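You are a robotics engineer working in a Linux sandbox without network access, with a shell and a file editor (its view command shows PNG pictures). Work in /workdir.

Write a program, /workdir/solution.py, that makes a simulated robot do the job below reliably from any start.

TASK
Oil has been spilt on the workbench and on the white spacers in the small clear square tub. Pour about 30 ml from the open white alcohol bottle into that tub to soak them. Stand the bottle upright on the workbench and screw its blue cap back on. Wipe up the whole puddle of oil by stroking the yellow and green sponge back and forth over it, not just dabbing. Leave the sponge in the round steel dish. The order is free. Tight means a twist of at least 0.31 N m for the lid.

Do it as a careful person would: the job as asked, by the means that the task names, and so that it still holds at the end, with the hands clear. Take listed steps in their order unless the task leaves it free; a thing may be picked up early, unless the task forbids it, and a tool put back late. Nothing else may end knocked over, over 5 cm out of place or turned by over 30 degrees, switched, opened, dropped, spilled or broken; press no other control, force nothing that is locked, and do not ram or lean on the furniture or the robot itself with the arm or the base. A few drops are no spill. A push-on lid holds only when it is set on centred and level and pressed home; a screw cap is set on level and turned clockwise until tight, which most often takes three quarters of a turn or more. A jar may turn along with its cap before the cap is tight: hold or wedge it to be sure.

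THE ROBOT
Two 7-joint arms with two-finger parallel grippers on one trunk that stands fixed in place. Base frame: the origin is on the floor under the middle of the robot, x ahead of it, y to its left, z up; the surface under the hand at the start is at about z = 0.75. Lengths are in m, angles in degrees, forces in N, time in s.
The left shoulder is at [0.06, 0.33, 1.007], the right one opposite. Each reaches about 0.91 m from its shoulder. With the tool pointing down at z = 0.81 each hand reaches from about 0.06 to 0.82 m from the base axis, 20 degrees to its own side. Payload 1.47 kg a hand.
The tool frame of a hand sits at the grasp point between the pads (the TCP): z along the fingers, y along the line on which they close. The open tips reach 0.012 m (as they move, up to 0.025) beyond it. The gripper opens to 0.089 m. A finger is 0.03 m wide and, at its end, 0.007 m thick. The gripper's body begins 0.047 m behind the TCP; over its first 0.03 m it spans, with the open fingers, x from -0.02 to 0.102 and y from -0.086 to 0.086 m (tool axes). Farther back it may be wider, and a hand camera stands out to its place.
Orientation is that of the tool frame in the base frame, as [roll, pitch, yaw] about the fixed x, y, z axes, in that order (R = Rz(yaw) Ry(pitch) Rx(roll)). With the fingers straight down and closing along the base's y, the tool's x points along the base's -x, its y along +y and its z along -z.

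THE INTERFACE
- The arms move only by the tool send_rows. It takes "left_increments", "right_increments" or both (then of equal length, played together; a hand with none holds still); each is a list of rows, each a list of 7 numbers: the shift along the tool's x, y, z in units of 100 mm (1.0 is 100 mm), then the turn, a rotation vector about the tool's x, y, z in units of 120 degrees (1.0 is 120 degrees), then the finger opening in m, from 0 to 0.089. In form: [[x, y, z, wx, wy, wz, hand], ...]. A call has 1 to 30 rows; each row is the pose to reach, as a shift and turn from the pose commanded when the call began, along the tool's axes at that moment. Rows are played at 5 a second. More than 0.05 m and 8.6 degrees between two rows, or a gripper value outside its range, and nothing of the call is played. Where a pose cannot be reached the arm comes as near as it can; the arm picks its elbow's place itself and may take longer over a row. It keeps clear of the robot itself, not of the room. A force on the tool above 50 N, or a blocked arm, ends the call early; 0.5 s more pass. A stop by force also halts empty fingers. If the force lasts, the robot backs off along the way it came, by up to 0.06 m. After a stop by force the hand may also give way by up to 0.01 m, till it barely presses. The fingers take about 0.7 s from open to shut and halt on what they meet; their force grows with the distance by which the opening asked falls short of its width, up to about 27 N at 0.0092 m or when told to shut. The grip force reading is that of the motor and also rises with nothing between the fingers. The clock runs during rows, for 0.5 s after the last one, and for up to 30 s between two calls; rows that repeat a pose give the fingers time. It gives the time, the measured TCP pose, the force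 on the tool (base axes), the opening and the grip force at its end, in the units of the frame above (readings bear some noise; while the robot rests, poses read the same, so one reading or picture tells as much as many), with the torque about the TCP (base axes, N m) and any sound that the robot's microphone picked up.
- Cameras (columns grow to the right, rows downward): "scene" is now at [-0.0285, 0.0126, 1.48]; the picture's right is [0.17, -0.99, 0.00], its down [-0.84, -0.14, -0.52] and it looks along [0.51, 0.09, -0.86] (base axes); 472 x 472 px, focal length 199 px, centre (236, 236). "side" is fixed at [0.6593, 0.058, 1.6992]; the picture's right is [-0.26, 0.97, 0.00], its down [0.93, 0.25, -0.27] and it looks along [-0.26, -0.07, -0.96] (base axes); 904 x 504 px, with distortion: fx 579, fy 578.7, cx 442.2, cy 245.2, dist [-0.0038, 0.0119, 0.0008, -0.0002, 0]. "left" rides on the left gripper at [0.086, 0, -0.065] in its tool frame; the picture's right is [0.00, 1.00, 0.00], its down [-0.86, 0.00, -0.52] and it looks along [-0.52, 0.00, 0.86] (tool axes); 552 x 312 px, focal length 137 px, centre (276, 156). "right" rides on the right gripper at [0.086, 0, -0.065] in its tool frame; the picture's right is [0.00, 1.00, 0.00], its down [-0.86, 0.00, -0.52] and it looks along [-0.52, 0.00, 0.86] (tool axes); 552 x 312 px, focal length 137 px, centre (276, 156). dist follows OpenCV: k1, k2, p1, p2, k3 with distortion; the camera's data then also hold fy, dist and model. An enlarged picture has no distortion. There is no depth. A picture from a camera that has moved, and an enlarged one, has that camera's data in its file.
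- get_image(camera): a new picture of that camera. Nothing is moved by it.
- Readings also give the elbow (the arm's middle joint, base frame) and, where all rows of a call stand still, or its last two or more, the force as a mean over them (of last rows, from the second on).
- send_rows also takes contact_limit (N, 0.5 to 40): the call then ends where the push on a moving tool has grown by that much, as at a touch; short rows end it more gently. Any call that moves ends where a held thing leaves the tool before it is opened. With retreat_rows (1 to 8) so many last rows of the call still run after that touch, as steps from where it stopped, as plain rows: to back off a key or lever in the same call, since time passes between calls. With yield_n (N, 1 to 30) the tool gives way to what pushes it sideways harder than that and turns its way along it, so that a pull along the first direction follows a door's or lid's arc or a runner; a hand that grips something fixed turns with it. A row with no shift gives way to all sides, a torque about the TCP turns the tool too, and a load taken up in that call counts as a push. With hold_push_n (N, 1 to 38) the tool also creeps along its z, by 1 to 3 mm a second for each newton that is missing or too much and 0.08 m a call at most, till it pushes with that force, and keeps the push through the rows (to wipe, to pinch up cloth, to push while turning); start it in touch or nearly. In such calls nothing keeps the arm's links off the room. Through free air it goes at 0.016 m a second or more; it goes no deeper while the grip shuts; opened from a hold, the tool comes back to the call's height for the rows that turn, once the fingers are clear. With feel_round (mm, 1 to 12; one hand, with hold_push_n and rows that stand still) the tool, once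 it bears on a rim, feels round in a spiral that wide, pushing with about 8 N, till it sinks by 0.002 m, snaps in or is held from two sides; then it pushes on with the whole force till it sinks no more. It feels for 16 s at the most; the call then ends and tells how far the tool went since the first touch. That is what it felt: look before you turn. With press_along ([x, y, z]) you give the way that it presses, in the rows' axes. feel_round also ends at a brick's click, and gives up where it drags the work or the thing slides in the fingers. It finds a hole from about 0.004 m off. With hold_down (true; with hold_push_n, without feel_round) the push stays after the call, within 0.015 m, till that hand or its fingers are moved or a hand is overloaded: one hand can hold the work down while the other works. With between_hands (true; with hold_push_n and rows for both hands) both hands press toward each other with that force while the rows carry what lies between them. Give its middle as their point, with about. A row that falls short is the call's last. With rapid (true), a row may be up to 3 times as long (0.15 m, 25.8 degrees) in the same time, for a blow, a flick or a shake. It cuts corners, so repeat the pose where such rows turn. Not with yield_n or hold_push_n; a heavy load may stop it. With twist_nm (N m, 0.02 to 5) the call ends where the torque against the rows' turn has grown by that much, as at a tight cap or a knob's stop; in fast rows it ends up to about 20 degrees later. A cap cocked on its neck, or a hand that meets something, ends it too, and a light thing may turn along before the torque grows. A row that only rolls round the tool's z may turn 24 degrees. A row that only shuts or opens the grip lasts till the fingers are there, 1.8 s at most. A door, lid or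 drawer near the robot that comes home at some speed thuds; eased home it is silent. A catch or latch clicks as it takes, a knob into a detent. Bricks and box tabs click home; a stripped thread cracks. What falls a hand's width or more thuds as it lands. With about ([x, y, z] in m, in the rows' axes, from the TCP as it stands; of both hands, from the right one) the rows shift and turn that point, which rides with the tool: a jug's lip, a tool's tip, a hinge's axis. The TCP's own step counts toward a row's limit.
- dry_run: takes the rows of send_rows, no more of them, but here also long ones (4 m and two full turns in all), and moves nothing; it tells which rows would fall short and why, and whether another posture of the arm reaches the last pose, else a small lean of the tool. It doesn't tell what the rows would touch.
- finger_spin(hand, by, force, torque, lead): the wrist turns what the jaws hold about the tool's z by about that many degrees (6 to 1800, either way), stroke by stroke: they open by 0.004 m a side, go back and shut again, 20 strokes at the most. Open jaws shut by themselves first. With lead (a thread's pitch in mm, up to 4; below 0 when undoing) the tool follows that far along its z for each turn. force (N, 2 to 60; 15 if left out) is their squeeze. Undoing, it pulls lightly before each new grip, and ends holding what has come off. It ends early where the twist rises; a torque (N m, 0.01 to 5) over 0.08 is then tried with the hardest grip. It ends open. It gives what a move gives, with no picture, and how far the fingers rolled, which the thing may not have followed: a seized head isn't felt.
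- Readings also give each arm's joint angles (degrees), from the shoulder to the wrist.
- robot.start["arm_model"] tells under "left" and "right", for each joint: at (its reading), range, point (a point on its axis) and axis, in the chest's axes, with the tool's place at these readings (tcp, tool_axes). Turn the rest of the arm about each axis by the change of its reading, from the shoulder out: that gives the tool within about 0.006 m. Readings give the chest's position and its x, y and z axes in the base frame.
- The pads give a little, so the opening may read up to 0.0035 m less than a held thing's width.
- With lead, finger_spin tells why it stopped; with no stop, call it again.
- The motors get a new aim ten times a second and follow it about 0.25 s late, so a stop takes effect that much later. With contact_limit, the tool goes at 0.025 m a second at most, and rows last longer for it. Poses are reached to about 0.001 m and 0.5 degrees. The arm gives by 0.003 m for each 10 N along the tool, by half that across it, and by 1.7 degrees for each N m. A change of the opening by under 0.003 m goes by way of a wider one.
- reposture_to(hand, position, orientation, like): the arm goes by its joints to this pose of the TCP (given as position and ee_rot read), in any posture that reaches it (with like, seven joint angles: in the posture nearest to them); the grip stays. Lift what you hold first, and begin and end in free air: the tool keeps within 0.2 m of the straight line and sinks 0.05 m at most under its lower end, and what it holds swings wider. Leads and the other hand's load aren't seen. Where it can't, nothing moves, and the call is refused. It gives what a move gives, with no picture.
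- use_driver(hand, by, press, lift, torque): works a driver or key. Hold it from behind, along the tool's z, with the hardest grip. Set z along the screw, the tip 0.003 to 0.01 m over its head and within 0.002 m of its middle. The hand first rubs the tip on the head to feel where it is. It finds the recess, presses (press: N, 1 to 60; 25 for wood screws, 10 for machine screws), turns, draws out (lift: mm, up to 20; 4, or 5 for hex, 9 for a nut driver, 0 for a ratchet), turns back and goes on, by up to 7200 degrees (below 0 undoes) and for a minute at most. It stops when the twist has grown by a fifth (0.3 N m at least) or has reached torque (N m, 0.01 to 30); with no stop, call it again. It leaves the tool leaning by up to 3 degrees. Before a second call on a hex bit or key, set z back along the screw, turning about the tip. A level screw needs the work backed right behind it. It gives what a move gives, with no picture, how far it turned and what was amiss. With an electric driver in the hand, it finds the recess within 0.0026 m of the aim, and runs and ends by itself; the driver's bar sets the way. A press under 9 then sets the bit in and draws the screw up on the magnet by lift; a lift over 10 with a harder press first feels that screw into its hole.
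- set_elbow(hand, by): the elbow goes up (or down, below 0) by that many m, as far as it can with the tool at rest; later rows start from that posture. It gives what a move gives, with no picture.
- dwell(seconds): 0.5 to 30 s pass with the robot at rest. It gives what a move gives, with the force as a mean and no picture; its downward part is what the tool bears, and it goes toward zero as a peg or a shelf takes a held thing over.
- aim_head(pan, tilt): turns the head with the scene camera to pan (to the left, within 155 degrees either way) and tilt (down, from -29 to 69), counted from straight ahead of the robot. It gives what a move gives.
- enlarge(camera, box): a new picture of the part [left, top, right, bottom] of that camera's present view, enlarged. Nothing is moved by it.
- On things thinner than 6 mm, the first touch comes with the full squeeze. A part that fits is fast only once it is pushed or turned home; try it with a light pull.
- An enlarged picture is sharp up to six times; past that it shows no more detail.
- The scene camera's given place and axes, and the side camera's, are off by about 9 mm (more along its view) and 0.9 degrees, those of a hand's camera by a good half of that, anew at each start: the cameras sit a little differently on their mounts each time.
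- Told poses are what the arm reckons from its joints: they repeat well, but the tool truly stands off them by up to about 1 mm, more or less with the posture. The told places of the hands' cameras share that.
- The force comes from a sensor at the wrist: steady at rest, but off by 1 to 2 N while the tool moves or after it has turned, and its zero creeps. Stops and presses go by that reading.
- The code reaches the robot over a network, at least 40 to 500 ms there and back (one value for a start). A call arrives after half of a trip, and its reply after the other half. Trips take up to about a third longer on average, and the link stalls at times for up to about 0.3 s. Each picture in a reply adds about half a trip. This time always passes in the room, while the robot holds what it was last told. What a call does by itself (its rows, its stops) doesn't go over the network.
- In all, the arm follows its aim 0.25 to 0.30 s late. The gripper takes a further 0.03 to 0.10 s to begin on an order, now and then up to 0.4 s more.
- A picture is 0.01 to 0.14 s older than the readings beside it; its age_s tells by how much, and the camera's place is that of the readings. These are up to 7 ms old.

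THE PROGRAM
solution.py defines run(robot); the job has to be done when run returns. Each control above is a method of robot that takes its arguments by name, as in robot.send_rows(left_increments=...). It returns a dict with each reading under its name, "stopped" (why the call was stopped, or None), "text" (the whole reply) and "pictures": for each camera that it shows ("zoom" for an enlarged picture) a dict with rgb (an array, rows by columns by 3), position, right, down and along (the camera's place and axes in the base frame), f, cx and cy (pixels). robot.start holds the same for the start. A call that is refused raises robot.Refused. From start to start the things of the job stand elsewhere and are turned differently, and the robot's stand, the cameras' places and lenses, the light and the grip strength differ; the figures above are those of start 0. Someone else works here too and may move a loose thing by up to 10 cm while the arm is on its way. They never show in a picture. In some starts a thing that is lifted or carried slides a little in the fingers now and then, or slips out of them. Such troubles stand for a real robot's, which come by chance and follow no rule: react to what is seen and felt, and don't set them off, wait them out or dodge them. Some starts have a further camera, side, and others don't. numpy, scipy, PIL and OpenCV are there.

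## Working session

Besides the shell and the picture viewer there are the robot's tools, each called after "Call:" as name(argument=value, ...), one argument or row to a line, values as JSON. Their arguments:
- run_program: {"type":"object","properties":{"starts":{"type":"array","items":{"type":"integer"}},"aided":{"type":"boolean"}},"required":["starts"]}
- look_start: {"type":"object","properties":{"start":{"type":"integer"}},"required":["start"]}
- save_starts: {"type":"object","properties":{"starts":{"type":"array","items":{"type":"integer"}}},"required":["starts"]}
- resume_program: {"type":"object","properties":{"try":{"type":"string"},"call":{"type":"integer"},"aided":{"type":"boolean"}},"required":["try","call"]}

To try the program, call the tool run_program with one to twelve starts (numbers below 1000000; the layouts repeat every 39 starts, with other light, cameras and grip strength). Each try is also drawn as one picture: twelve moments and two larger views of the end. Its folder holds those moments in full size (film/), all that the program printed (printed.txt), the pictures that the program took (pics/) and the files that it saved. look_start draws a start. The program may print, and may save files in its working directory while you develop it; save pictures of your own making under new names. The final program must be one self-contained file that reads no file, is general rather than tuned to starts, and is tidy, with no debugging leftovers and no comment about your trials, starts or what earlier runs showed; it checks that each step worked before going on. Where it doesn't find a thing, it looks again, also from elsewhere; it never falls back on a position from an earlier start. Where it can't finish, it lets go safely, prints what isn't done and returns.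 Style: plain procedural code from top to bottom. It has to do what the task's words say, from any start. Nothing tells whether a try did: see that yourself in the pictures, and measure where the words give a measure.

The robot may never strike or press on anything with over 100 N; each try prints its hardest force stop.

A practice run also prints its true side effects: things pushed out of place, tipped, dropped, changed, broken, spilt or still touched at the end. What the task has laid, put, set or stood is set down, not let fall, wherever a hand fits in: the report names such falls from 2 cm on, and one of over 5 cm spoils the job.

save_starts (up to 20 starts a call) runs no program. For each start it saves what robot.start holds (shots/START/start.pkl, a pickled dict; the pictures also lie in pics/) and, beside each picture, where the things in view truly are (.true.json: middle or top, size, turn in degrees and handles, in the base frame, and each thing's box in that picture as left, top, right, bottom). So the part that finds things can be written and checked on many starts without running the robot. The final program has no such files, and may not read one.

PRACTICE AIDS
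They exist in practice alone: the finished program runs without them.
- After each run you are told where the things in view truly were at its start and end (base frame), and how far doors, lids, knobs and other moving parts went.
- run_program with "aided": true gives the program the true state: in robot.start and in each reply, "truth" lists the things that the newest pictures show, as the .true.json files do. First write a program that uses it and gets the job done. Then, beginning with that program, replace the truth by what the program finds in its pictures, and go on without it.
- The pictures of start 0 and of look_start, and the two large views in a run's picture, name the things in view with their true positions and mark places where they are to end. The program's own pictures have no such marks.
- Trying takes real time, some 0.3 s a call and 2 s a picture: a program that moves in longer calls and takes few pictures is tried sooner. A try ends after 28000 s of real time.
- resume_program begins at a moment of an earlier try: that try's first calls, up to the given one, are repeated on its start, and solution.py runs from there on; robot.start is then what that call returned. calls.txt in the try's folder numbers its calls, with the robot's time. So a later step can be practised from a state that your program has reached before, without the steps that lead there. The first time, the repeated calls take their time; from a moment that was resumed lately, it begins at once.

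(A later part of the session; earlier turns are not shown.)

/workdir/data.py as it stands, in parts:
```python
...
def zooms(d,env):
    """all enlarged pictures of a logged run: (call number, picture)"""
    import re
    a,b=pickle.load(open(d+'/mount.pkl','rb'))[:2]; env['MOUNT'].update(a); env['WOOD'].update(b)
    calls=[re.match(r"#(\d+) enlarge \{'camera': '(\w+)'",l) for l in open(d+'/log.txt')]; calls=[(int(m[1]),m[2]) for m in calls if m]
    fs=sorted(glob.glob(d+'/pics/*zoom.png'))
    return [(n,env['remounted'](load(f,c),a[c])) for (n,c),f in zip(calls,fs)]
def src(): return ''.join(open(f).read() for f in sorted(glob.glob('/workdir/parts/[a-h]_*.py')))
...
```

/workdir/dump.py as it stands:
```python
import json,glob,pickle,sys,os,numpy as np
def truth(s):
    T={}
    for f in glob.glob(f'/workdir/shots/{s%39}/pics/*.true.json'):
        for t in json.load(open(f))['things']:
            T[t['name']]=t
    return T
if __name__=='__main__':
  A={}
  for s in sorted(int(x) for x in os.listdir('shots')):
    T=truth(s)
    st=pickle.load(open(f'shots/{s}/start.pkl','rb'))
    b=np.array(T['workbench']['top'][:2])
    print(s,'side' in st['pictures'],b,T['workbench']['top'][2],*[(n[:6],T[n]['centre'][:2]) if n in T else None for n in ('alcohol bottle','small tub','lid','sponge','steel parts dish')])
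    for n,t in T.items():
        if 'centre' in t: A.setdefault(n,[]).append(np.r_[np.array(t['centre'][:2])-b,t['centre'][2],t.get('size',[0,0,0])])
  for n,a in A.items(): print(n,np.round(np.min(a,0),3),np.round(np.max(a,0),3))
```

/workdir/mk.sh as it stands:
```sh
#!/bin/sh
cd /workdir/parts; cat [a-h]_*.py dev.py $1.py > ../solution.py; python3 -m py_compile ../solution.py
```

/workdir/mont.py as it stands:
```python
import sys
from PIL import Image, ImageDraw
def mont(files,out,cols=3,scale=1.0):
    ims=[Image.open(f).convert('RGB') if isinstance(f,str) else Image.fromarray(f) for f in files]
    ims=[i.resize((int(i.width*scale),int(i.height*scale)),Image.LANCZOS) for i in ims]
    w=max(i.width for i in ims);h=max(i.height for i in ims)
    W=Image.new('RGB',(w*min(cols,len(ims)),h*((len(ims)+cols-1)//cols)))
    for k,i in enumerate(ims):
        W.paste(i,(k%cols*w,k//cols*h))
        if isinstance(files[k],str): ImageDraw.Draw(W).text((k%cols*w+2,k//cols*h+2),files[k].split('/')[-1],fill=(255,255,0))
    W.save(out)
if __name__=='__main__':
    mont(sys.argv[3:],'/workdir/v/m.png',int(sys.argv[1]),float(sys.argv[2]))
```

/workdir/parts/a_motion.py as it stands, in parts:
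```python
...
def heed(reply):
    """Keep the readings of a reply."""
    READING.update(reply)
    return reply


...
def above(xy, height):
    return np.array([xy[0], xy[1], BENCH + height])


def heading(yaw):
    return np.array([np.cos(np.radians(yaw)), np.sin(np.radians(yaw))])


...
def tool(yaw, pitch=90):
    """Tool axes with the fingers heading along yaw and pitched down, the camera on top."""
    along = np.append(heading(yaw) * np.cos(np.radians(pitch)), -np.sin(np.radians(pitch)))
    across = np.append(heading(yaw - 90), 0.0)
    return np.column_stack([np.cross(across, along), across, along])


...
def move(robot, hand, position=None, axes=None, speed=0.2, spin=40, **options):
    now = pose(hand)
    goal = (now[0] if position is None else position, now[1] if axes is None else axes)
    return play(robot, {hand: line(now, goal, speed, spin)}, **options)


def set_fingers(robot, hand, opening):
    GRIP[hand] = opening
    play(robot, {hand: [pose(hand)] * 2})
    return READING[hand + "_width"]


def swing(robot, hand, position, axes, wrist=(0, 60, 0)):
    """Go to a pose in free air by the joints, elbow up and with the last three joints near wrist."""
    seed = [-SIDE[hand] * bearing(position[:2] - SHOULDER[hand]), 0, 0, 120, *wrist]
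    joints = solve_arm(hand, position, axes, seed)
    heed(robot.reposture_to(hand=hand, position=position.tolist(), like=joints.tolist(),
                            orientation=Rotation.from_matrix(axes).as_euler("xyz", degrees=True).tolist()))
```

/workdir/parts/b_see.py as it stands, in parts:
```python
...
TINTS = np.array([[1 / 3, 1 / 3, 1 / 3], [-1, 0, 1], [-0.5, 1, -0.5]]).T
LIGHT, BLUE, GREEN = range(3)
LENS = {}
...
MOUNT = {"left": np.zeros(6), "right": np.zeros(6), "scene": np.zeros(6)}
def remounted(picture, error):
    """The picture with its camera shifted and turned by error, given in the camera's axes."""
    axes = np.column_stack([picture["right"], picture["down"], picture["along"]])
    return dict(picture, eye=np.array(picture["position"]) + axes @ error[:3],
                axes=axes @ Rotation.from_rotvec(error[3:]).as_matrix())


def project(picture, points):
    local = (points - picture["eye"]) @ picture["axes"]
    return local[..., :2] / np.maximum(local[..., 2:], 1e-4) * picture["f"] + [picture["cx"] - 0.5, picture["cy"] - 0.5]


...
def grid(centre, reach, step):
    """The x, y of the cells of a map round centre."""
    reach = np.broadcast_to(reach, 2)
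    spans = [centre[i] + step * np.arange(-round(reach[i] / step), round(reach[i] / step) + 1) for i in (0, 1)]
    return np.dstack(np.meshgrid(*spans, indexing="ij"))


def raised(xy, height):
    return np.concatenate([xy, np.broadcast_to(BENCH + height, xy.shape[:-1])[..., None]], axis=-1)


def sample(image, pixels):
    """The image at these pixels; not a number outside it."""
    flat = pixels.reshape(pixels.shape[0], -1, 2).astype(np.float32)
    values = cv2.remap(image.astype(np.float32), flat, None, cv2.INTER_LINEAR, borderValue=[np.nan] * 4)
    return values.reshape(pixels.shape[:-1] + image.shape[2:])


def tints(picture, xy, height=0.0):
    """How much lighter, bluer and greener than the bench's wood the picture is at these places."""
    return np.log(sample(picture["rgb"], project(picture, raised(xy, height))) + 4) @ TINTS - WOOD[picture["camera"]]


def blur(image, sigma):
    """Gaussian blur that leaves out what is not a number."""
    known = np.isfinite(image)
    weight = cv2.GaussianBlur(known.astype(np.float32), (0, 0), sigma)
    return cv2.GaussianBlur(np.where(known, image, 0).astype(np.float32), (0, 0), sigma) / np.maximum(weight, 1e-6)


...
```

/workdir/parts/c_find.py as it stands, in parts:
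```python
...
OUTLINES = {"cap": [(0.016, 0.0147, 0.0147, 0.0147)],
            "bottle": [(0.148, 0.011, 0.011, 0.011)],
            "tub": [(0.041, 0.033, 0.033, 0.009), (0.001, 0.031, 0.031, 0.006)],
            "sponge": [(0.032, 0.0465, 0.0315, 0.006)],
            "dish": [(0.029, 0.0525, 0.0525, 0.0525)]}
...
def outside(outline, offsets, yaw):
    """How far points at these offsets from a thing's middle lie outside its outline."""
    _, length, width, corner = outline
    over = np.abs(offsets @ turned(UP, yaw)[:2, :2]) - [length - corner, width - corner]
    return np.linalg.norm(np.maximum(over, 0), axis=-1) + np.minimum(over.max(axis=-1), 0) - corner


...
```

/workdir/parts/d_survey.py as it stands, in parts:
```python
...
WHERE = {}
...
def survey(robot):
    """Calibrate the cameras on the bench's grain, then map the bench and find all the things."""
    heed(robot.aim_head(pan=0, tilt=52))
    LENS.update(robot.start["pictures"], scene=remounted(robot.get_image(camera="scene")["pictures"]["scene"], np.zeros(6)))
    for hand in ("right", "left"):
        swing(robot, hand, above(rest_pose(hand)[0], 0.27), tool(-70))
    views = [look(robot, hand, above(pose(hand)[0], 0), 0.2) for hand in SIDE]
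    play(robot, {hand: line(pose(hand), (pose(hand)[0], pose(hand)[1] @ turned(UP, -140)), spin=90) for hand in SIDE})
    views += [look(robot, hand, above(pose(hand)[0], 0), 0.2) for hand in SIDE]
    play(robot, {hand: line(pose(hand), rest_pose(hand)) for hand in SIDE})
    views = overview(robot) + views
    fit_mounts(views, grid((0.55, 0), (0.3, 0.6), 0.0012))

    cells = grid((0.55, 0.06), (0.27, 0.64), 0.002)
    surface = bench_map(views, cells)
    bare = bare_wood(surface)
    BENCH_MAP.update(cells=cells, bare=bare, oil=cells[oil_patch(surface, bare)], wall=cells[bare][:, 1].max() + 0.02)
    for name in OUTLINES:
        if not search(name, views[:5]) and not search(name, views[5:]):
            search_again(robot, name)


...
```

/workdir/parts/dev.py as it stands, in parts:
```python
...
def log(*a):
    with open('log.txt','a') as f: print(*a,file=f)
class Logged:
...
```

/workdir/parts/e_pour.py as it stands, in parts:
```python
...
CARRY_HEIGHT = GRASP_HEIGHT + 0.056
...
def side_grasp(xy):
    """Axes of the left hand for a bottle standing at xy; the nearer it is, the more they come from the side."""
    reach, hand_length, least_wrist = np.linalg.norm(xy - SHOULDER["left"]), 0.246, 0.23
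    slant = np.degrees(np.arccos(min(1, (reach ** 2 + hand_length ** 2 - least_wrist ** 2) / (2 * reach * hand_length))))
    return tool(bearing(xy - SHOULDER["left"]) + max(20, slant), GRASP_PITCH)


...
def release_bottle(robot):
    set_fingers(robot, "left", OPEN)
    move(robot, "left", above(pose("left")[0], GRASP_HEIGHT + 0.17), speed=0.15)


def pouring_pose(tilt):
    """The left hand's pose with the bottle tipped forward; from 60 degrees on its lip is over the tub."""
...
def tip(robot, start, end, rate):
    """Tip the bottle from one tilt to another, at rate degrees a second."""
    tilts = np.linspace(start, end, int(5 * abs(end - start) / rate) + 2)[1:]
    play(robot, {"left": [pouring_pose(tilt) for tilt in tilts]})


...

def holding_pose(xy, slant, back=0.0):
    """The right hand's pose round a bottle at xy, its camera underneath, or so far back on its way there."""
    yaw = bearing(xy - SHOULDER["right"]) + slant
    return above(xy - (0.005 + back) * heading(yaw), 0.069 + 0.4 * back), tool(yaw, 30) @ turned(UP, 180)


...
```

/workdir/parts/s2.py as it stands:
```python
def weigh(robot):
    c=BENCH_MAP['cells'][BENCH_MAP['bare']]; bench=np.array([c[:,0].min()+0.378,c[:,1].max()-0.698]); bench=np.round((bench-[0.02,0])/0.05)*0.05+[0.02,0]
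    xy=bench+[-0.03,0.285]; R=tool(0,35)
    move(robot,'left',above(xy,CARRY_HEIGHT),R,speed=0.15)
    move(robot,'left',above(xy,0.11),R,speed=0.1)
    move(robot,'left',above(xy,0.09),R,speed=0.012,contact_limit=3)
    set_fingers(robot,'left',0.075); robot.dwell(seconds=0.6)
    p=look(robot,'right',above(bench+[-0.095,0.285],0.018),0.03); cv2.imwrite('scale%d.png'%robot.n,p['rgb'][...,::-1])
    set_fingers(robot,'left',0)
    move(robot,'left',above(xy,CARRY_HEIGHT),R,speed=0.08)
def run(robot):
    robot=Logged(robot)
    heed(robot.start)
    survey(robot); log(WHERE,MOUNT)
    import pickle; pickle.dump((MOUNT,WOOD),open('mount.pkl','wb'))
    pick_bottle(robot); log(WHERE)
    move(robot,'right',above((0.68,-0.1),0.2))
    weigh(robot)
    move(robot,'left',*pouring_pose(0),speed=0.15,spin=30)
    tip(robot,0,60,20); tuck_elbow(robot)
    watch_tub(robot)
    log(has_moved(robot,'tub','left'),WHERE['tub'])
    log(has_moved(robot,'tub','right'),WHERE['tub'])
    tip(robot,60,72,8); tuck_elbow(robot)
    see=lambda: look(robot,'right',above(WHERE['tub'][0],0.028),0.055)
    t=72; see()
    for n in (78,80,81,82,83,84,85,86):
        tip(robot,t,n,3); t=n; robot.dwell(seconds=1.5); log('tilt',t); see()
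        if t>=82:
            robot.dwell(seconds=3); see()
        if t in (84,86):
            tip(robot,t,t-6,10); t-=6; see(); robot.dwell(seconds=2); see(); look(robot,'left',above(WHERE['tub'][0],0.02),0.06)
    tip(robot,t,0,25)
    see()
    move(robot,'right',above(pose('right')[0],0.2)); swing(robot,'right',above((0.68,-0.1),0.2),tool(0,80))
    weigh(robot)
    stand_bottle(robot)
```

View /workdir/v/m.png

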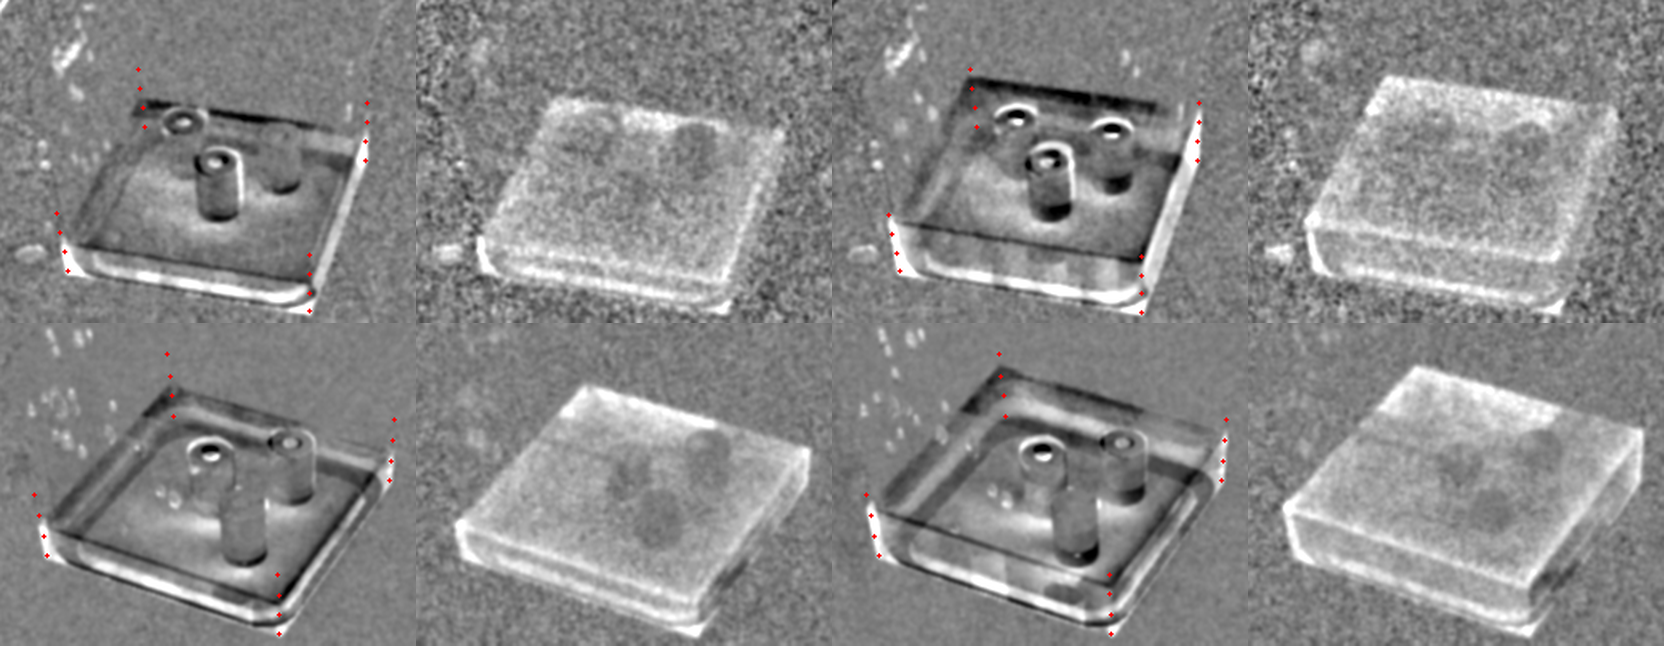

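```bash
cd /workdir && python3 - <<'E'
s=open('parts/e_pour.py').read()
s=s.replace('''def holding_pose(''','''def gauge(before, now):
    """The millilitres in the tub, from the edges of the layer that tints one picture against an earlier one."""
    change = blur((np.log(now["rgb"] + 4.0) - np.log(before["rgb"] + 4.0)) @ TINTS, 0.8)
    xy, yaw = WHERE["tub"]
    normals = np.repeat(heading(yaw + np.arange(0, 360, 90)).T, 40, axis=0)
    edge = xy + 0.03 * normals + np.tile(np.linspace(-0.029, 0.029, 40), 4)[:, None] * normals[:, ::-1] * [-1, 1]
    facing = ((now["eye"][:2] - edge) * normals).sum(axis=1) > 0.05
    shifts = grid((0, 0), (12, 12), 1).reshape(-1, 1, 2)

    def contrast(image, height, chosen):
        inner, outer = (sample(image, project(now, raised((edge + gap * normals)[chosen], height)) + shifts)
                        for gap in (-0.0009, 0.0009))
        return np.clip(np.nan_to_num(inner - outer), -0.08, 0.08).mean(axis=1)

    depths = np.arange(0.0006, 0.02, 0.0002)
    floor = contrast(change @ [0.25, 0.5, 1], 0.0015, facing)
    surface = change @ [-0.25, 0.5, 1]
    fits = np.array([contrast(surface, 0.0015 + depth, slice(None)) + 0.5 * floor for depth in depths])
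    i, j = np.unravel_index(fits.argmax(), fits.shape)
    return 3480 * depths[i], fits.max(), floor[j], shifts[j]


def holding_pose(''')
open('parts/e_pour.py','w').write(s)
E
cat > t7.py <<'E'
from data import *
exec(src())
lab='72 78 80 81 82a 82b 83a 83b 84a 84b back back 85a 85b 86a 86b back back up'.split()
for s,first,w in ((4,42,([.435,.431],61)),(9,38,([.520,.322],49))):
    Z=[(n,p) for n,p in zooms(f'runs/013_start{s}',globals()) if n>=first and p['camera']=='right'][:-1]
    WHERE['tub']=np.array(w[0]),w[1]
    for l,(n,p) in zip(lab[1:],Z[1:]):
        c=grid(WHERE['tub'][0],0.04,0.002); m=outside(OUTLINES['tub'][0],c-WHERE['tub'][0],w[1])<0
        g=gauge(Z[0][1],p); print(s,l,'%.1f %.3f %.3f'%g[:3],g[3],'%.3f'%np.percentile(blur(tints(p,c,0.041)-tints(Z[0][1],c,0.041),2)[m][:,BLUE],10),end=' | ' if l[-1]=='a' else '\n')
E
python3 t7.py; grep -E "^#(4[3-9]|[5-8][0-9]) send" runs/013_start4/log.txt | awk '{print $10}' | tr '\n' ' '; grep -E "^#(39|4[0-9]|[5-8][0-9]) send" runs/013_start9/log.txt | awk '{print $10}' | tr '\n' ' '
```

```text
4 78 2.8 0.013 0.015 [[  1 -10]] -0.003
4 80 40.4 0.014 0.013 [[-1 -9]] -0.003
4 81 7.7 0.009 0.007 [[-12  -5]] -0.002
4 82a 41.1 0.015 0.013 [[-1 -8]] -0.004 | 4 82b 27.8 0.019 0.023 [[-5 -7]] -0.005
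4 83a 30.6 0.037 0.059 [[-4 -8]] -0.004 | 4 83b 41.1 0.040 0.065 [[-2 -8]] -0.002
4 84a 20.2 0.046 0.069 [[-4 -8]] -0.002 | 4 84b 21.6 0.051 0.071 [[-4 -8]] -0.003
4 back 29.9 0.097 0.056 [[-1  1]] -0.004
4 back 29.9 0.098 0.057 [[-1  1]] -0.004
4 85a 33.4 0.099 0.058 [[-1  1]] -0.001 | 4 85b 33.4 0.101 0.058 [[-1  1]] -0.003
4 86a 45.9 0.098 0.057 [[-1  1]] -0.001 | 4 86b 48.7 0.101 0.062 [[-1  1]] -0.003
4 back 49.4 0.101 0.059 [[-1  1]] -0.000
4 back 49.4 0.102 0.060 [[-1  1]] -0.004
4 up 45.2 0.107 0.071 [[-1 -2]] 0.002
9 78 11.8 0.009 0.009 [[ 4 -1]] -0.001
9 80 12.5 0.012 0.015 [[3 0]] -0.002
9 81 41.1 0.007 0.007 [[ 5 -3]] -0.000
9 82a 10.4 0.011 0.011 [[ 4 -1]] -0.001 | 9 82b 10.4 0.012 0.012 [[ 4 -1]] -0.001
9 83a 13.2 0.010 0.008 [[4 0]] -0.001 | 9 83b 32.7 0.008 0.009 [[10 -9]] -0.000
9 84a 13.9 0.047 0.072 [[-1 -7]] -0.002 | 9 84b 16.7 0.048 0.071 [[-1 -7]] -0.002
9 back 32.0 0.096 0.053 [[1 4]] -0.001
9 back 32.0 0.094 0.052 [[1 4]] -0.001
9 85a 32.7 0.093 0.048 [[1 4]] -0.001 | 9 85b 32.7 0.094 0.047 [[1 4]] -0.001
9 86a 43.8 0.089 0.048 [[1 4]] -0.001 | 9 86b 46.6 0.094 0.053 [[1 4]] -0.002
9 back 46.6 0.094 0.050 [[1 4]] -0.002
9 back 46.6 0.095 0.051 [[1 4]] -0.001
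9 up 45.9 0.095 0.048 [[1 3]] -0.004
23.3, 24.8, 25.9, 26.9, 28.0, 29.2, 23.1, 29.9, 31.0, 25.1, -54.9, -59.9, 23.2, 25.1, 25.7, 27.3, 27.7, 29.4, 23.0, 29.7, 31.3, 24.8, -54.9, -59.9, -55.3, -55.0, 0.8479] 
```

```bash
cd /workdir && python3 - <<'E'
s=open('parts/d_survey.py').read()
s=s.replace('''0.0012))

    cells''','''0.0012))
    views = [remounted(view, MOUNT[view["camera"]]) for view in views]

    cells''')
open('parts/d_survey.py','w').write(s)
s=open('parts/s2.py').read()
w=s[:s.index('def run')]
w=w.replace("def weigh(robot):\n    c=","def weigh(robot,bench=None):\n    if bench is None: c=")
open('parts/dev.py','a').write(w)
open('parts/s3.py','w').write('''
def run(robot):
    robot=Logged(robot); heed(robot.start); LENS.update(robot.start['pictures'])
    xy=np.array([0.53,0.15]); bench=np.array([0.77,-0.1]); WHERE['tub']=np.array([0.55,0.12]),0
    swing(robot,'right',above((0.68,-0.1),0.2),tool(0,80))
    swing(robot,'left',above(xy,0.25),side_grasp(xy),wrist=(0,-30,0))
    move(robot,'left',above(xy,0.08)); set_fingers(robot,'left',0); move(robot,'left',above(xy,CARRY_HEIGHT),speed=0.08)
    move(robot,'left',*pouring_pose(0)); tip(robot,0,80,25); tip(robot,80,90,5); robot.dwell(seconds=2); tip(robot,90,0,25)
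    weigh(robot,bench)
    move(robot,'left',above((0.55,0.38),CARRY_HEIGHT)); move(robot,'left',above((0.55,0.38),0.075),contact_limit=3); release_bottle(robot)
''')
E
./mk.sh s3
```

```text
(no output)
```

Call:
run_program(
  starts=[3],
  aided=true,
)

```text
start 3: the program ran to its end; ended at 48 s after 22 calls; force stops 0; side effects: spilled 12 ml or g; something was spilt; picture: runs/014_start3/film.png
truly, at the start (base frame, m): alcohol bottle middle [0.53, 0.15, 0.824], turned -90.0 degrees; small tub middle [0.53, 0.27, 0.771], turned -90.0 degrees; workbench top [0.77, -0.1, 0.75], turned -90.0 degrees; sponge middle [0.51, -0.15, 0.766]; steel parts dish middle [0.64, -0.12, 0.765], turned -90.0 degrees; nylon spacer middle [0.518, 0.258, 0.76], turned -90.0 degrees; nylon spacer middle [0.518, 0.282, 0.76], turned -90.0 degrees; lid middle [0.46, 0.09, 0.758], turned -90.0 degrees; nylon spacer middle [0.532, 0.27, 0.76], turned -90.0 degrees; bench scale tare button middle [0.674, 0.13, 0.769], slid to -0.0 (shut 0.0, open 0.002); pack checker middle [0.716, 0.322, 0.769], turned -90.0 degrees
truly, at the end (base frame, m): alcohol bottle middle [0.552, 0.38, 0.824], turned -89.0 degrees; small tub middle [0.53, 0.27, 0.771], turned -90.0 degrees; workbench top [0.77, -0.1, 0.75], turned -90.0 degrees; sponge middle [0.51, -0.15, 0.766]; steel parts dish middle [0.64, -0.12, 0.765], turned -90.0 degrees; wire offcut middle [0.714, -0.176, 0.751], turned -33.0 degrees; iron cord middle [0.767, -0.01, 0.757]; soldering iron middle [0.871, -0.12, 0.792], turned -90.0 degrees; green motor driver board middle [0.75, -0.255, 0.775], turned -90.0 degrees; board holder middle [0.75, -0.255, 0.763], turned -90.0 degrees; wire offcut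 middle [0.685, -0.26, 0.751], turned -69.0 degrees; nylon spacer middle [0.518, 0.282, 0.76], turned -90.0 degrees; wire offcut middle [0.824, -0.189, 0.751], turned -19.0 degrees; iron stand middle [0.86, -0.12, 0.779], turned -90.0 degrees; nylon spacer middle [0.532, 0.27, 0.76], turned -90.0 degrees; nylon spacer middle [0.518, 0.258, 0.76], turned -90.0 degrees
truly, parts that move: bench scale tare button slides from 0 (shut) to 2 (open) mm: -0 at the start, -0 to -0 on the way, -0 at the end; sprung jaw of the board holder slides from 0 (shut) to 14 (open) mm: 3.8 at the start, 3.8 to 3.8 on the way, 3.8 at the end; heat dial turns from 0 (shut) to 180 (open) degrees: 0 at the start, 0 to 0 on the way, 0 at the end
```

```bash
cd /workdir && ls && ls runs && cat mk.sh && cat parts/a_motion.py
```

```text
__pycache__
data.py
dump.py
e1.py
e2.py
e3.py
e4.py
e5.py
e6.py
kin.py
lg.py
lib.py
mk.sh
mont.py
parts
pics
runs
shots
solution.py
start0
t1.py
t2.py
t3.py
t4.py
t5.py
t6.py
t7.py
v
003_start3
004_start3
005_start22
005_start3
005_start42
006_start22
006_start3
007_start5
008_start5
009_start5
010_start5
011_start0
011_start12
011_start2
012_start0
012_start1
012_start11
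012_start12
012_start2
012_start20
012_start26
012_start32
012_start34
012_start4
012_start6
012_start9
013_start4
013_start9
014_start3
#!/bin/sh
cd /workdir/parts; cat [a-h]_*.py dev.py $1.py > ../solution.py; python3 -m py_compile ../solution.py
"""Soak the spacers in alcohol, cap the bottle, wipe up the oil and leave the sponge in the dish."""
import cv2
import numpy as np
from scipy import ndimage
from scipy.optimize import least_squares
from scipy.spatial.transform import Rotation

BENCH = 0.75
OPEN = 0.089
UP = np.array([0.0, 0.0, 1.0])
SIDE = {"left": 1, "right": -1}
SHOULDER = {"left": np.array([0.06, 0.33]), "right": np.array([0.06, -0.33])}

READING = {}
GRIP = {"left": OPEN, "right": OPEN}


# ---------------------------------------------------------------- moving

def heed(reply):
    """Keep the readings of a reply."""
    READING.update(reply)
    return reply


def pose(hand):
    turn = Rotation.from_euler("xyz", READING[hand + "_ee_rot"], degrees=True)
    return np.array(READING[hand + "_position"], float), turn.as_matrix()


def above(xy, height):
    return np.array([xy[0], xy[1], BENCH + height])


def heading(yaw):
    return np.array([np.cos(np.radians(yaw)), np.sin(np.radians(yaw))])


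def bearing(vector):
    return np.degrees(np.arctan2(vector[1], vector[0]))


def turned(axis, degrees):
    return Rotation.from_rotvec(np.radians(degrees) * np.asarray(axis, float)).as_matrix()


def tool(yaw, pitch=90):
    """Tool axes with the fingers heading along yaw and pitched down, the camera on top."""
    along = np.append(heading(yaw) * np.cos(np.radians(pitch)), -np.sin(np.radians(pitch)))
    across = np.append(heading(yaw - 90), 0.0)
    return np.column_stack([np.cross(across, along), across, along])


def arm_frames(hand, joints):
    """The tool pose, and a point and the axis of every joint, at these joint angles."""
    model = READING["arm_model"][hand]
    axes, origin = np.eye(3), np.array(READING["chest position"], float)
    points, directions = [], []
    for point, axis, angle in zip(np.array(model["point"]), np.array(model["axis"]), joints - model["at"]):
        points.append(axes @ point + origin)
        directions.append(axes @ axis)
        turn = turned(axis, angle)
        origin = origin + axes @ (point - turn @ point)
        axes = axes @ turn
    return axes @ model["tcp"] + origin, axes @ np.transpose(model["tool_axes"]), np.array(points), np.array(directions)


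def solve_arm(hand, position, axes, seed):
    """Joint angles near the seed that reach a pose, or None."""
    joints = np.array(seed, float)
    low, high = np.transpose(READING["arm_model"][hand]["range"])
    for _ in range(60):
        tip, tip_axes, points, directions = arm_frames(hand, joints)
        error = np.append(position - tip, 0.3 * Rotation.from_matrix(axes @ tip_axes.T).as_rotvec())
        if np.linalg.norm(error) < 5e-4:
            return joints
        jacobian = np.vstack([np.cross(directions, tip - points).T, 0.3 * directions.T])
        step = np.degrees(jacobian.T @ np.linalg.solve(jacobian @ jacobian.T + 1e-4 * np.eye(6), error))
        joints = np.clip(joints + step * min(1, 15 / np.abs(step).max()), low + 3, high - 3)
    return None


def line(start, end, speed=0.2, spin=40):
    """The poses, five a second, of a straight move that eases in and out."""
    shift = end[0] - start[0]
    turn = Rotation.from_matrix(start[1].T @ end[1]).as_rotvec()
    rows = 5 * max(np.linalg.norm(shift) / speed, np.degrees(np.linalg.norm(turn)) / spin)
    steps = np.r_[0.5, np.ones(int(rows)), 0.4] if rows > 0.5 else np.ones(1)
    return [(start[0] + part * shift, start[1] @ Rotation.from_rotvec(part * turn).as_matrix())
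            for part in np.cumsum(steps) / steps.sum()]


def play(robot, paths, **options):
    """Lead the hands through their lists of poses; tell why the robot stopped, if it did."""
    length = max(len(path) for path in paths.values())
    paths = {hand: [pose(hand)] + path + path[-1:] * (length - len(path)) for hand, path in paths.items()}
    for first in range(0, length, 30):
        rows = {}
        for hand, path in paths.items():
            origin, base = path[first]
            rows[hand + "_increments"] = [
                np.r_[10 * base.T @ (position - origin),
                      Rotation.from_matrix(base.T @ axes).as_rotvec(degrees=True) / 120, GRIP[hand]].tolist()
                for position, axes in path[first + 1:first + 31]]
        if heed(robot.send_rows(**rows, **options))["stopped"]:
            break
    return READING["stopped"]


def move(robot, hand, position=None, axes=None, speed=0.2, spin=40, **options):
    now = pose(hand)
    goal = (now[0] if position is None else position, now[1] if axes is None else axes)
    return play(robot, {hand: line(now, goal, speed, spin)}, **options)


def set_fingers(robot, hand, opening):
    GRIP[hand] = opening
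    play(robot, {hand: [pose(hand)] * 2})
    return READING[hand + "_width"]


def swing(robot, hand, position, axes, wrist=(0, 60, 0)):
    """Go to a pose in free air by the joints, elbow up and with the last three joints near wrist."""
    seed = [-SIDE[hand] * bearing(position[:2] - SHOULDER[hand]), 0, 0, 120, *wrist]
    joints = solve_arm(hand, position, axes, seed)
    heed(robot.reposture_to(hand=hand, position=position.tolist(), like=joints.tolist(),
                            orientation=Rotation.from_matrix(axes).as_euler("xyz", degrees=True).tolist()))
```

```bash
cd /workdir && cat parts/b_see.py parts/c_find.py
```

```text
# ---------------------------------------------------------------- seeing

HAND_EYE = np.array([0.086, 0.0, -0.065])
HAND_VIEW = np.array([[0.0, -0.857, -0.516], [1.0, 0.0, 0.0], [0.0, -0.516, 0.857]])
TINTS = np.array([[1 / 3, 1 / 3, 1 / 3], [-1, 0, 1], [-0.5, 1, -0.5]]).T
LIGHT, BLUE, GREEN = range(3)
LENS = {}
WOOD = {"left": np.zeros(3), "right": np.zeros(3), "scene": np.zeros(3)}
MOUNT = {"left": np.zeros(6), "right": np.zeros(6), "scene": np.zeros(6)}


def remounted(picture, error):
    """The picture with its camera shifted and turned by error, given in the camera's axes."""
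    axes = np.column_stack([picture["right"], picture["down"], picture["along"]])
    return dict(picture, eye=np.array(picture["position"]) + axes @ error[:3],
                axes=axes @ Rotation.from_rotvec(error[3:]).as_matrix())


def project(picture, points):
    local = (points - picture["eye"]) @ picture["axes"]
    return local[..., :2] / np.maximum(local[..., 2:], 1e-4) * picture["f"] + [picture["cx"] - 0.5, picture["cy"] - 0.5]


def unproject(picture, pixels, height):
    """Where the rays through these pixels meet the level at this height over the bench."""
    local = (pixels - np.array([picture["cx"] - 0.5, picture["cy"] - 0.5])) / picture["f"]
    rays = local @ picture["axes"][:, :2].T + picture["axes"][:, 2]
    return picture["eye"][:2] + rays[..., :2] * (BENCH + height - picture["eye"][2]) / rays[..., 2:]


def look(robot, camera, point, reach):
    """A picture enlarged on what lies within reach of a point."""
    lens = LENS[camera]
    if camera != "scene":
        position, axes = pose(camera)
        lens = dict(lens, eye=position + axes @ HAND_EYE, axes=axes @ HAND_VIEW)
    size = np.array(lens["rgb"].shape[1::-1])
    depth = (point - lens["eye"]) @ lens["axes"][:, 2]
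    span = np.round(size * np.clip(2 * reach * lens["f"] / (depth * size[1]), 1 / 6, 1))
    corner = np.round(np.clip(project(lens, point) - span / 2, 0, size - span))
    picture = robot.enlarge(camera=camera, box=[int(v) for v in (*corner, *(corner + span))])["pictures"]["zoom"]
    return remounted(dict(picture, camera=camera), MOUNT[camera])


def grid(centre, reach, step):
    """The x, y of the cells of a map round centre."""
    reach = np.broadcast_to(reach, 2)
    spans = [centre[i] + step * np.arange(-round(reach[i] / step), round(reach[i] / step) + 1) for i in (0, 1)]
    return np.dstack(np.meshgrid(*spans, indexing="ij"))


def raised(xy, height):
    return np.concatenate([xy, np.broadcast_to(BENCH + height, xy.shape[:-1])[..., None]], axis=-1)


def sample(image, pixels):
    """The image at these pixels; not a number outside it."""
    flat = pixels.reshape(pixels.shape[0], -1, 2).astype(np.float32)
    values = cv2.remap(image.astype(np.float32), flat, None, cv2.INTER_LINEAR, borderValue=[np.nan] * 4)
    return values.reshape(pixels.shape[:-1] + image.shape[2:])


def tints(picture, xy, height=0.0):
    """How much lighter, bluer and greener than the bench's wood the picture is at these places."""
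    return np.log(sample(picture["rgb"], project(picture, raised(xy, height))) + 4) @ TINTS - WOOD[picture["camera"]]


def blur(image, sigma):
    """Gaussian blur that leaves out what is not a number."""
    known = np.isfinite(image)
    weight = cv2.GaussianBlur(known.astype(np.float32), (0, 0), sigma)
    return cv2.GaussianBlur(np.where(known, image, 0).astype(np.float32), (0, 0), sigma) / np.maximum(weight, 1e-6)


def grain_matches(first, second, cells):
    """Pixels of two pictures that show the same bits of the bench's grain."""
    half, search = 24, 32
    maps = [tints(picture, cells)[..., LIGHT] for picture in (first, second)]
    grain = [np.clip(blur(m, 0.8) - blur(m, 3), -0.06, 0.06) * np.isfinite(m) for m in maps]
    shared = ndimage.minimum_filter(np.isfinite(maps[0] + maps[1]), 2 * half)
    step = cells[1, 1] - cells[0, 0]
    pairs = []
    for i in range(half + search, cells.shape[0] - half - search, 2 * half):
        for j in range(half + search, cells.shape[1] - half - search, 2 * half):
            if not shared[i, j]:
                continue
            wide = half + search
            fit = cv2.matchTemplate(grain[1][i - wide:i + wide, j - wide:j + wide],
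                                    grain[0][i - half:i + half, j - half:j + half], cv2.TM_CCOEFF_NORMED)
            a, b = np.unravel_index(fit.argmax(), fit.shape)
            if fit[a, b] > 0.55 and 0 < a < 2 * search and 0 < b < 2 * search:
                before, after = np.array([fit[a - 1, b], fit[a, b - 1]]), np.array([fit[a + 1, b], fit[a, b + 1]])
                peak = np.array([a, b]) - search + 0.5 * (after - before) / (2 * fit[a, b] - before - after + 1e-9)
                pairs.append([cells[i, j], cells[i, j] + peak * step])
    pairs = raised(np.reshape(pairs, (-1, 2, 2)), 0.0)
    return project(first, pairs[:, 0]), project(second, pairs[:, 1])


def fit_mounts(views, cells):
    """Find how each camera sits on its mount, so that all pictures agree on the bench's grain."""
    def mounted(errors):
        return [remounted(view, errors.reshape(3, 6)[list(MOUNT).index(view["camera"])]) for view in views]

    def misfit(errors):
        pictures = mounted(errors)
        gaps = [unproject(pictures[a], first, 0) - unproject(pictures[b], second, 0) for a, b, first, second in matches]
        return np.append(np.vstack(gaps) / [0.0005, 0.001], errors / np.tile([0.006] * 3 + [0.01] * 3, 3))

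    errors = np.concatenate(list(MOUNT.values()))
    for _ in range(2):
        pictures = mounted(errors)
        matches = [(a, b, *grain_matches(pictures[a], pictures[b], cells)) for a in range(len(views)) for b in range(a)]
        for loss in ("soft_l1", "cauchy"):
            errors = least_squares(misfit, errors, loss=loss, x_scale=0.01).x
    MOUNT.update(zip(MOUNT, errors.reshape(3, 6)))
    for camera in MOUNT:
        colours = [sample(blur(views[n]["rgb"], 5), pixels) for a, b, *pair in matches for n, pixels in zip((a, b), pair)
                   if views[n]["camera"] == camera and len(pixels)]
        WOOD[camera] = np.nanmedian(np.log(np.vstack(colours) + 4) @ TINTS, axis=0)
    gaps = np.linalg.norm(misfit(errors)[:-18].reshape(-1, 2), axis=1)
    return (gaps < 2).sum(), len(gaps), np.median(gaps)


# ---------------------------------------------------------------- finding things

# Each thing's outlines, the top one first: height, half length, half width, corner radius.
OUTLINES = {"cap": [(0.016, 0.0147, 0.0147, 0.0147)],
            "bottle": [(0.148, 0.011, 0.011, 0.011)],
            "tub": [(0.041, 0.033, 0.033, 0.009), (0.001, 0.031, 0.031, 0.006)],
            "sponge": [(0.032, 0.0465, 0.0315, 0.006)],
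            "dish": [(0.029, 0.0525, 0.0525, 0.0525)]}
SYMMETRY = {"cap": 1, "bottle": 1, "tub": 90, "sponge": 180, "dish": 1}
LEAST_FIT = {"cap": 0.6, "bottle": 0.56, "tub": 0.38, "sponge": 0.5, "dish": 0.37}


def outside(outline, offsets, yaw):
    """How far points at these offsets from a thing's middle lie outside its outline."""
    _, length, width, corner = outline
    over = np.abs(offsets @ turned(UP, yaw)[:2, :2]) - [length - corner, width - corner]
    return np.linalg.norm(np.maximum(over, 0), axis=-1) + np.minimum(over.max(axis=-1), 0) - corner


def edge_directions(image, faint):
    """Each edge's direction as a complex number of twice its angle, near unit length where the edge is clear."""
    slope = cv2.Sobel(image, -1, 0, 1) / 8 + 1j * cv2.Sobel(image, -1, 1, 0) / 8
    slope = np.nan_to_num(slope).reshape(image.shape[:2] + (-1,))
    return (slope ** 2).sum(axis=2) / ((np.abs(slope) ** 2).sum(axis=2) + faint ** 2)


def outline_places(name, picture, cells, yaws):
    """Places (fit, xy, yaw) where the picture's edges run along the thing's outlines, the best first."""
    step = cells[1, 0, 0] - cells[0, 0, 0]
    fits = np.zeros((len(yaws),) + cells.shape[:2], np.float32)
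    for outline in OUTLINES[name]:
        view = cv2.GaussianBlur(tints(picture, cells, outline[0]) * [1, 2, 2], (0, 0), 0.8)
        edges = edge_directions(view, 25 * step).astype(np.complex64)
        offsets = grid((0, 0), np.hypot(outline[1], outline[2]) + 0.004, step)
        for fit, yaw in zip(fits, yaws):
            distance = outside(outline, offsets, yaw)
            weight = np.exp(-0.5 * (distance / 0.001) ** 2)
            wanted = edge_directions(distance, 1e-6) * weight / weight.sum() / len(OUTLINES[name])
            for part in (np.real, np.imag):
                fit += cv2.filter2D(part(edges), -1, part(wanted), borderType=cv2.BORDER_CONSTANT)
    fit, best = fits.max(axis=0), fits.argmax(axis=0)
    peaks = np.argwhere((fit == ndimage.maximum_filter(fit, 9)) & (fit > 0.85 * LEAST_FIT[name]))
    return sorted(((fit[i, j], cells[i, j], yaws[best[i, j]]) for i, j in peaks), key=lambda place: -place[0])


def ring(xy, radius):
    return xy + radius * heading(np.arange(0, 360, 10)).T


def looks_right(name, picture, xy, yaw):
    """Whether the colours at a place are those of the thing."""
    outline = OUTLINES[name][0]
    cells = grid(xy, outline[1] + 0.025, 0.0015)
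    distance = outside(outline, cells - xy, yaw)
    least, inner = np.nanpercentile(tints(picture, cells[distance < -0.002], outline[0]), [12, 50], axis=0)
    outer = np.nanmedian(tints(picture, cells[abs(distance - 0.018) < 0.006], outline[0]), axis=0)
    grey = 0.01 < inner[BLUE] < 0.26 and abs(inner[GREEN]) < 0.08
    if name == "cap":
        return least[BLUE] > 0.28 and inner[BLUE] > outer[BLUE] + 0.2 and inner[GREEN] < 0.2
    if name == "sponge":
        return least[GREEN] > 0.2 and outer[GREEN] < 0.1
    if name == "bottle":
        collar = np.max([tints(picture, ring(xy, 0.0135), h)[:, BLUE] for h in np.arange(0.127, 0.139, 0.002)], axis=0)
        shoulder = np.nanmedian(tints(picture, ring(xy, 0.021), 0.11), axis=0)
        return grey and np.nanpercentile(collar, 70) > shoulder[BLUE] + 0.1 and shoulder[LIGHT] > 0
    if name == "tub":
        floor = tints(picture, cells[distance < -0.008], 0.016)[:, LIGHT]
        spacers = np.nanpercentile(floor, 96) - np.nanmedian(floor)
        return grey and inner[BLUE] > outer[BLUE] + 0.03 and spacers > 0.15
    return grey and inner[LIGHT] > -0.3 and least[BLUE] > -0.03


def spot(name, picture, centre, reach):
    """The place (fit, xy, yaw) of the thing in a picture, within reach of centre, or None."""
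    for _, xy, yaw in outline_places(name, picture, grid(centre, reach + 0.05, 0.001), np.arange(0, SYMMETRY[name], 5))[:30]:
        if looks_right(name, picture, xy, yaw):
            yaws = yaw + np.arange(-3, 4) if SYMMETRY[name] > 1 else [0]
            for place in outline_places(name, picture, grid(xy, 0.07, 0.0004), yaws):
                if place[0] > LEAST_FIT[name] and np.linalg.norm(place[1] - xy) < 0.004:
                    return place
    return None


def bench_map(views, cells):
    """The tints of the bench's surface, as most of the pictures see it."""
    return np.nanmedian([tints(view, cells) for view in views], axis=0)


def bare_wood(surface):
    """The cells of the largest stretch of bench on which nothing stands."""
    smooth = blur(surface, 1.5)
    wood = (np.abs(smooth + [0.1, 0.04, 0.005]) < [0.6, 0.125, 0.027]).all(axis=2) & np.isfinite(surface[..., 0])
    labels, _ = ndimage.label(ndimage.binary_opening(ndimage.binary_closing(wood), iterations=4))
    return labels == 1 + np.bincount(labels.ravel(), minlength=2)[1:].argmax()


def oil_patch(surface, bare):
    """The cells of the largest olive patch amid bare wood."""
    smooth = blur(surface, 1.2) - blur(np.where(bare[..., None], surface, np.nan), 20)
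    olive = (smooth[..., GREEN] > 0.025) & (smooth[..., GREEN] < 0.15) & (np.abs(smooth[..., BLUE] + 0.1) < 0.15)
    labels, count = ndimage.label(ndimage.binary_closing(ndimage.binary_opening(olive, iterations=2), iterations=5))
    patches = [ndimage.binary_fill_holes(labels == n + 1) for n in range(count)]
    patches = [p for p in patches if bare[ndimage.binary_dilation(p, iterations=8) & ~p].mean() > 0.5]
    return max(patches, key=np.sum, default=np.zeros_like(bare))
```

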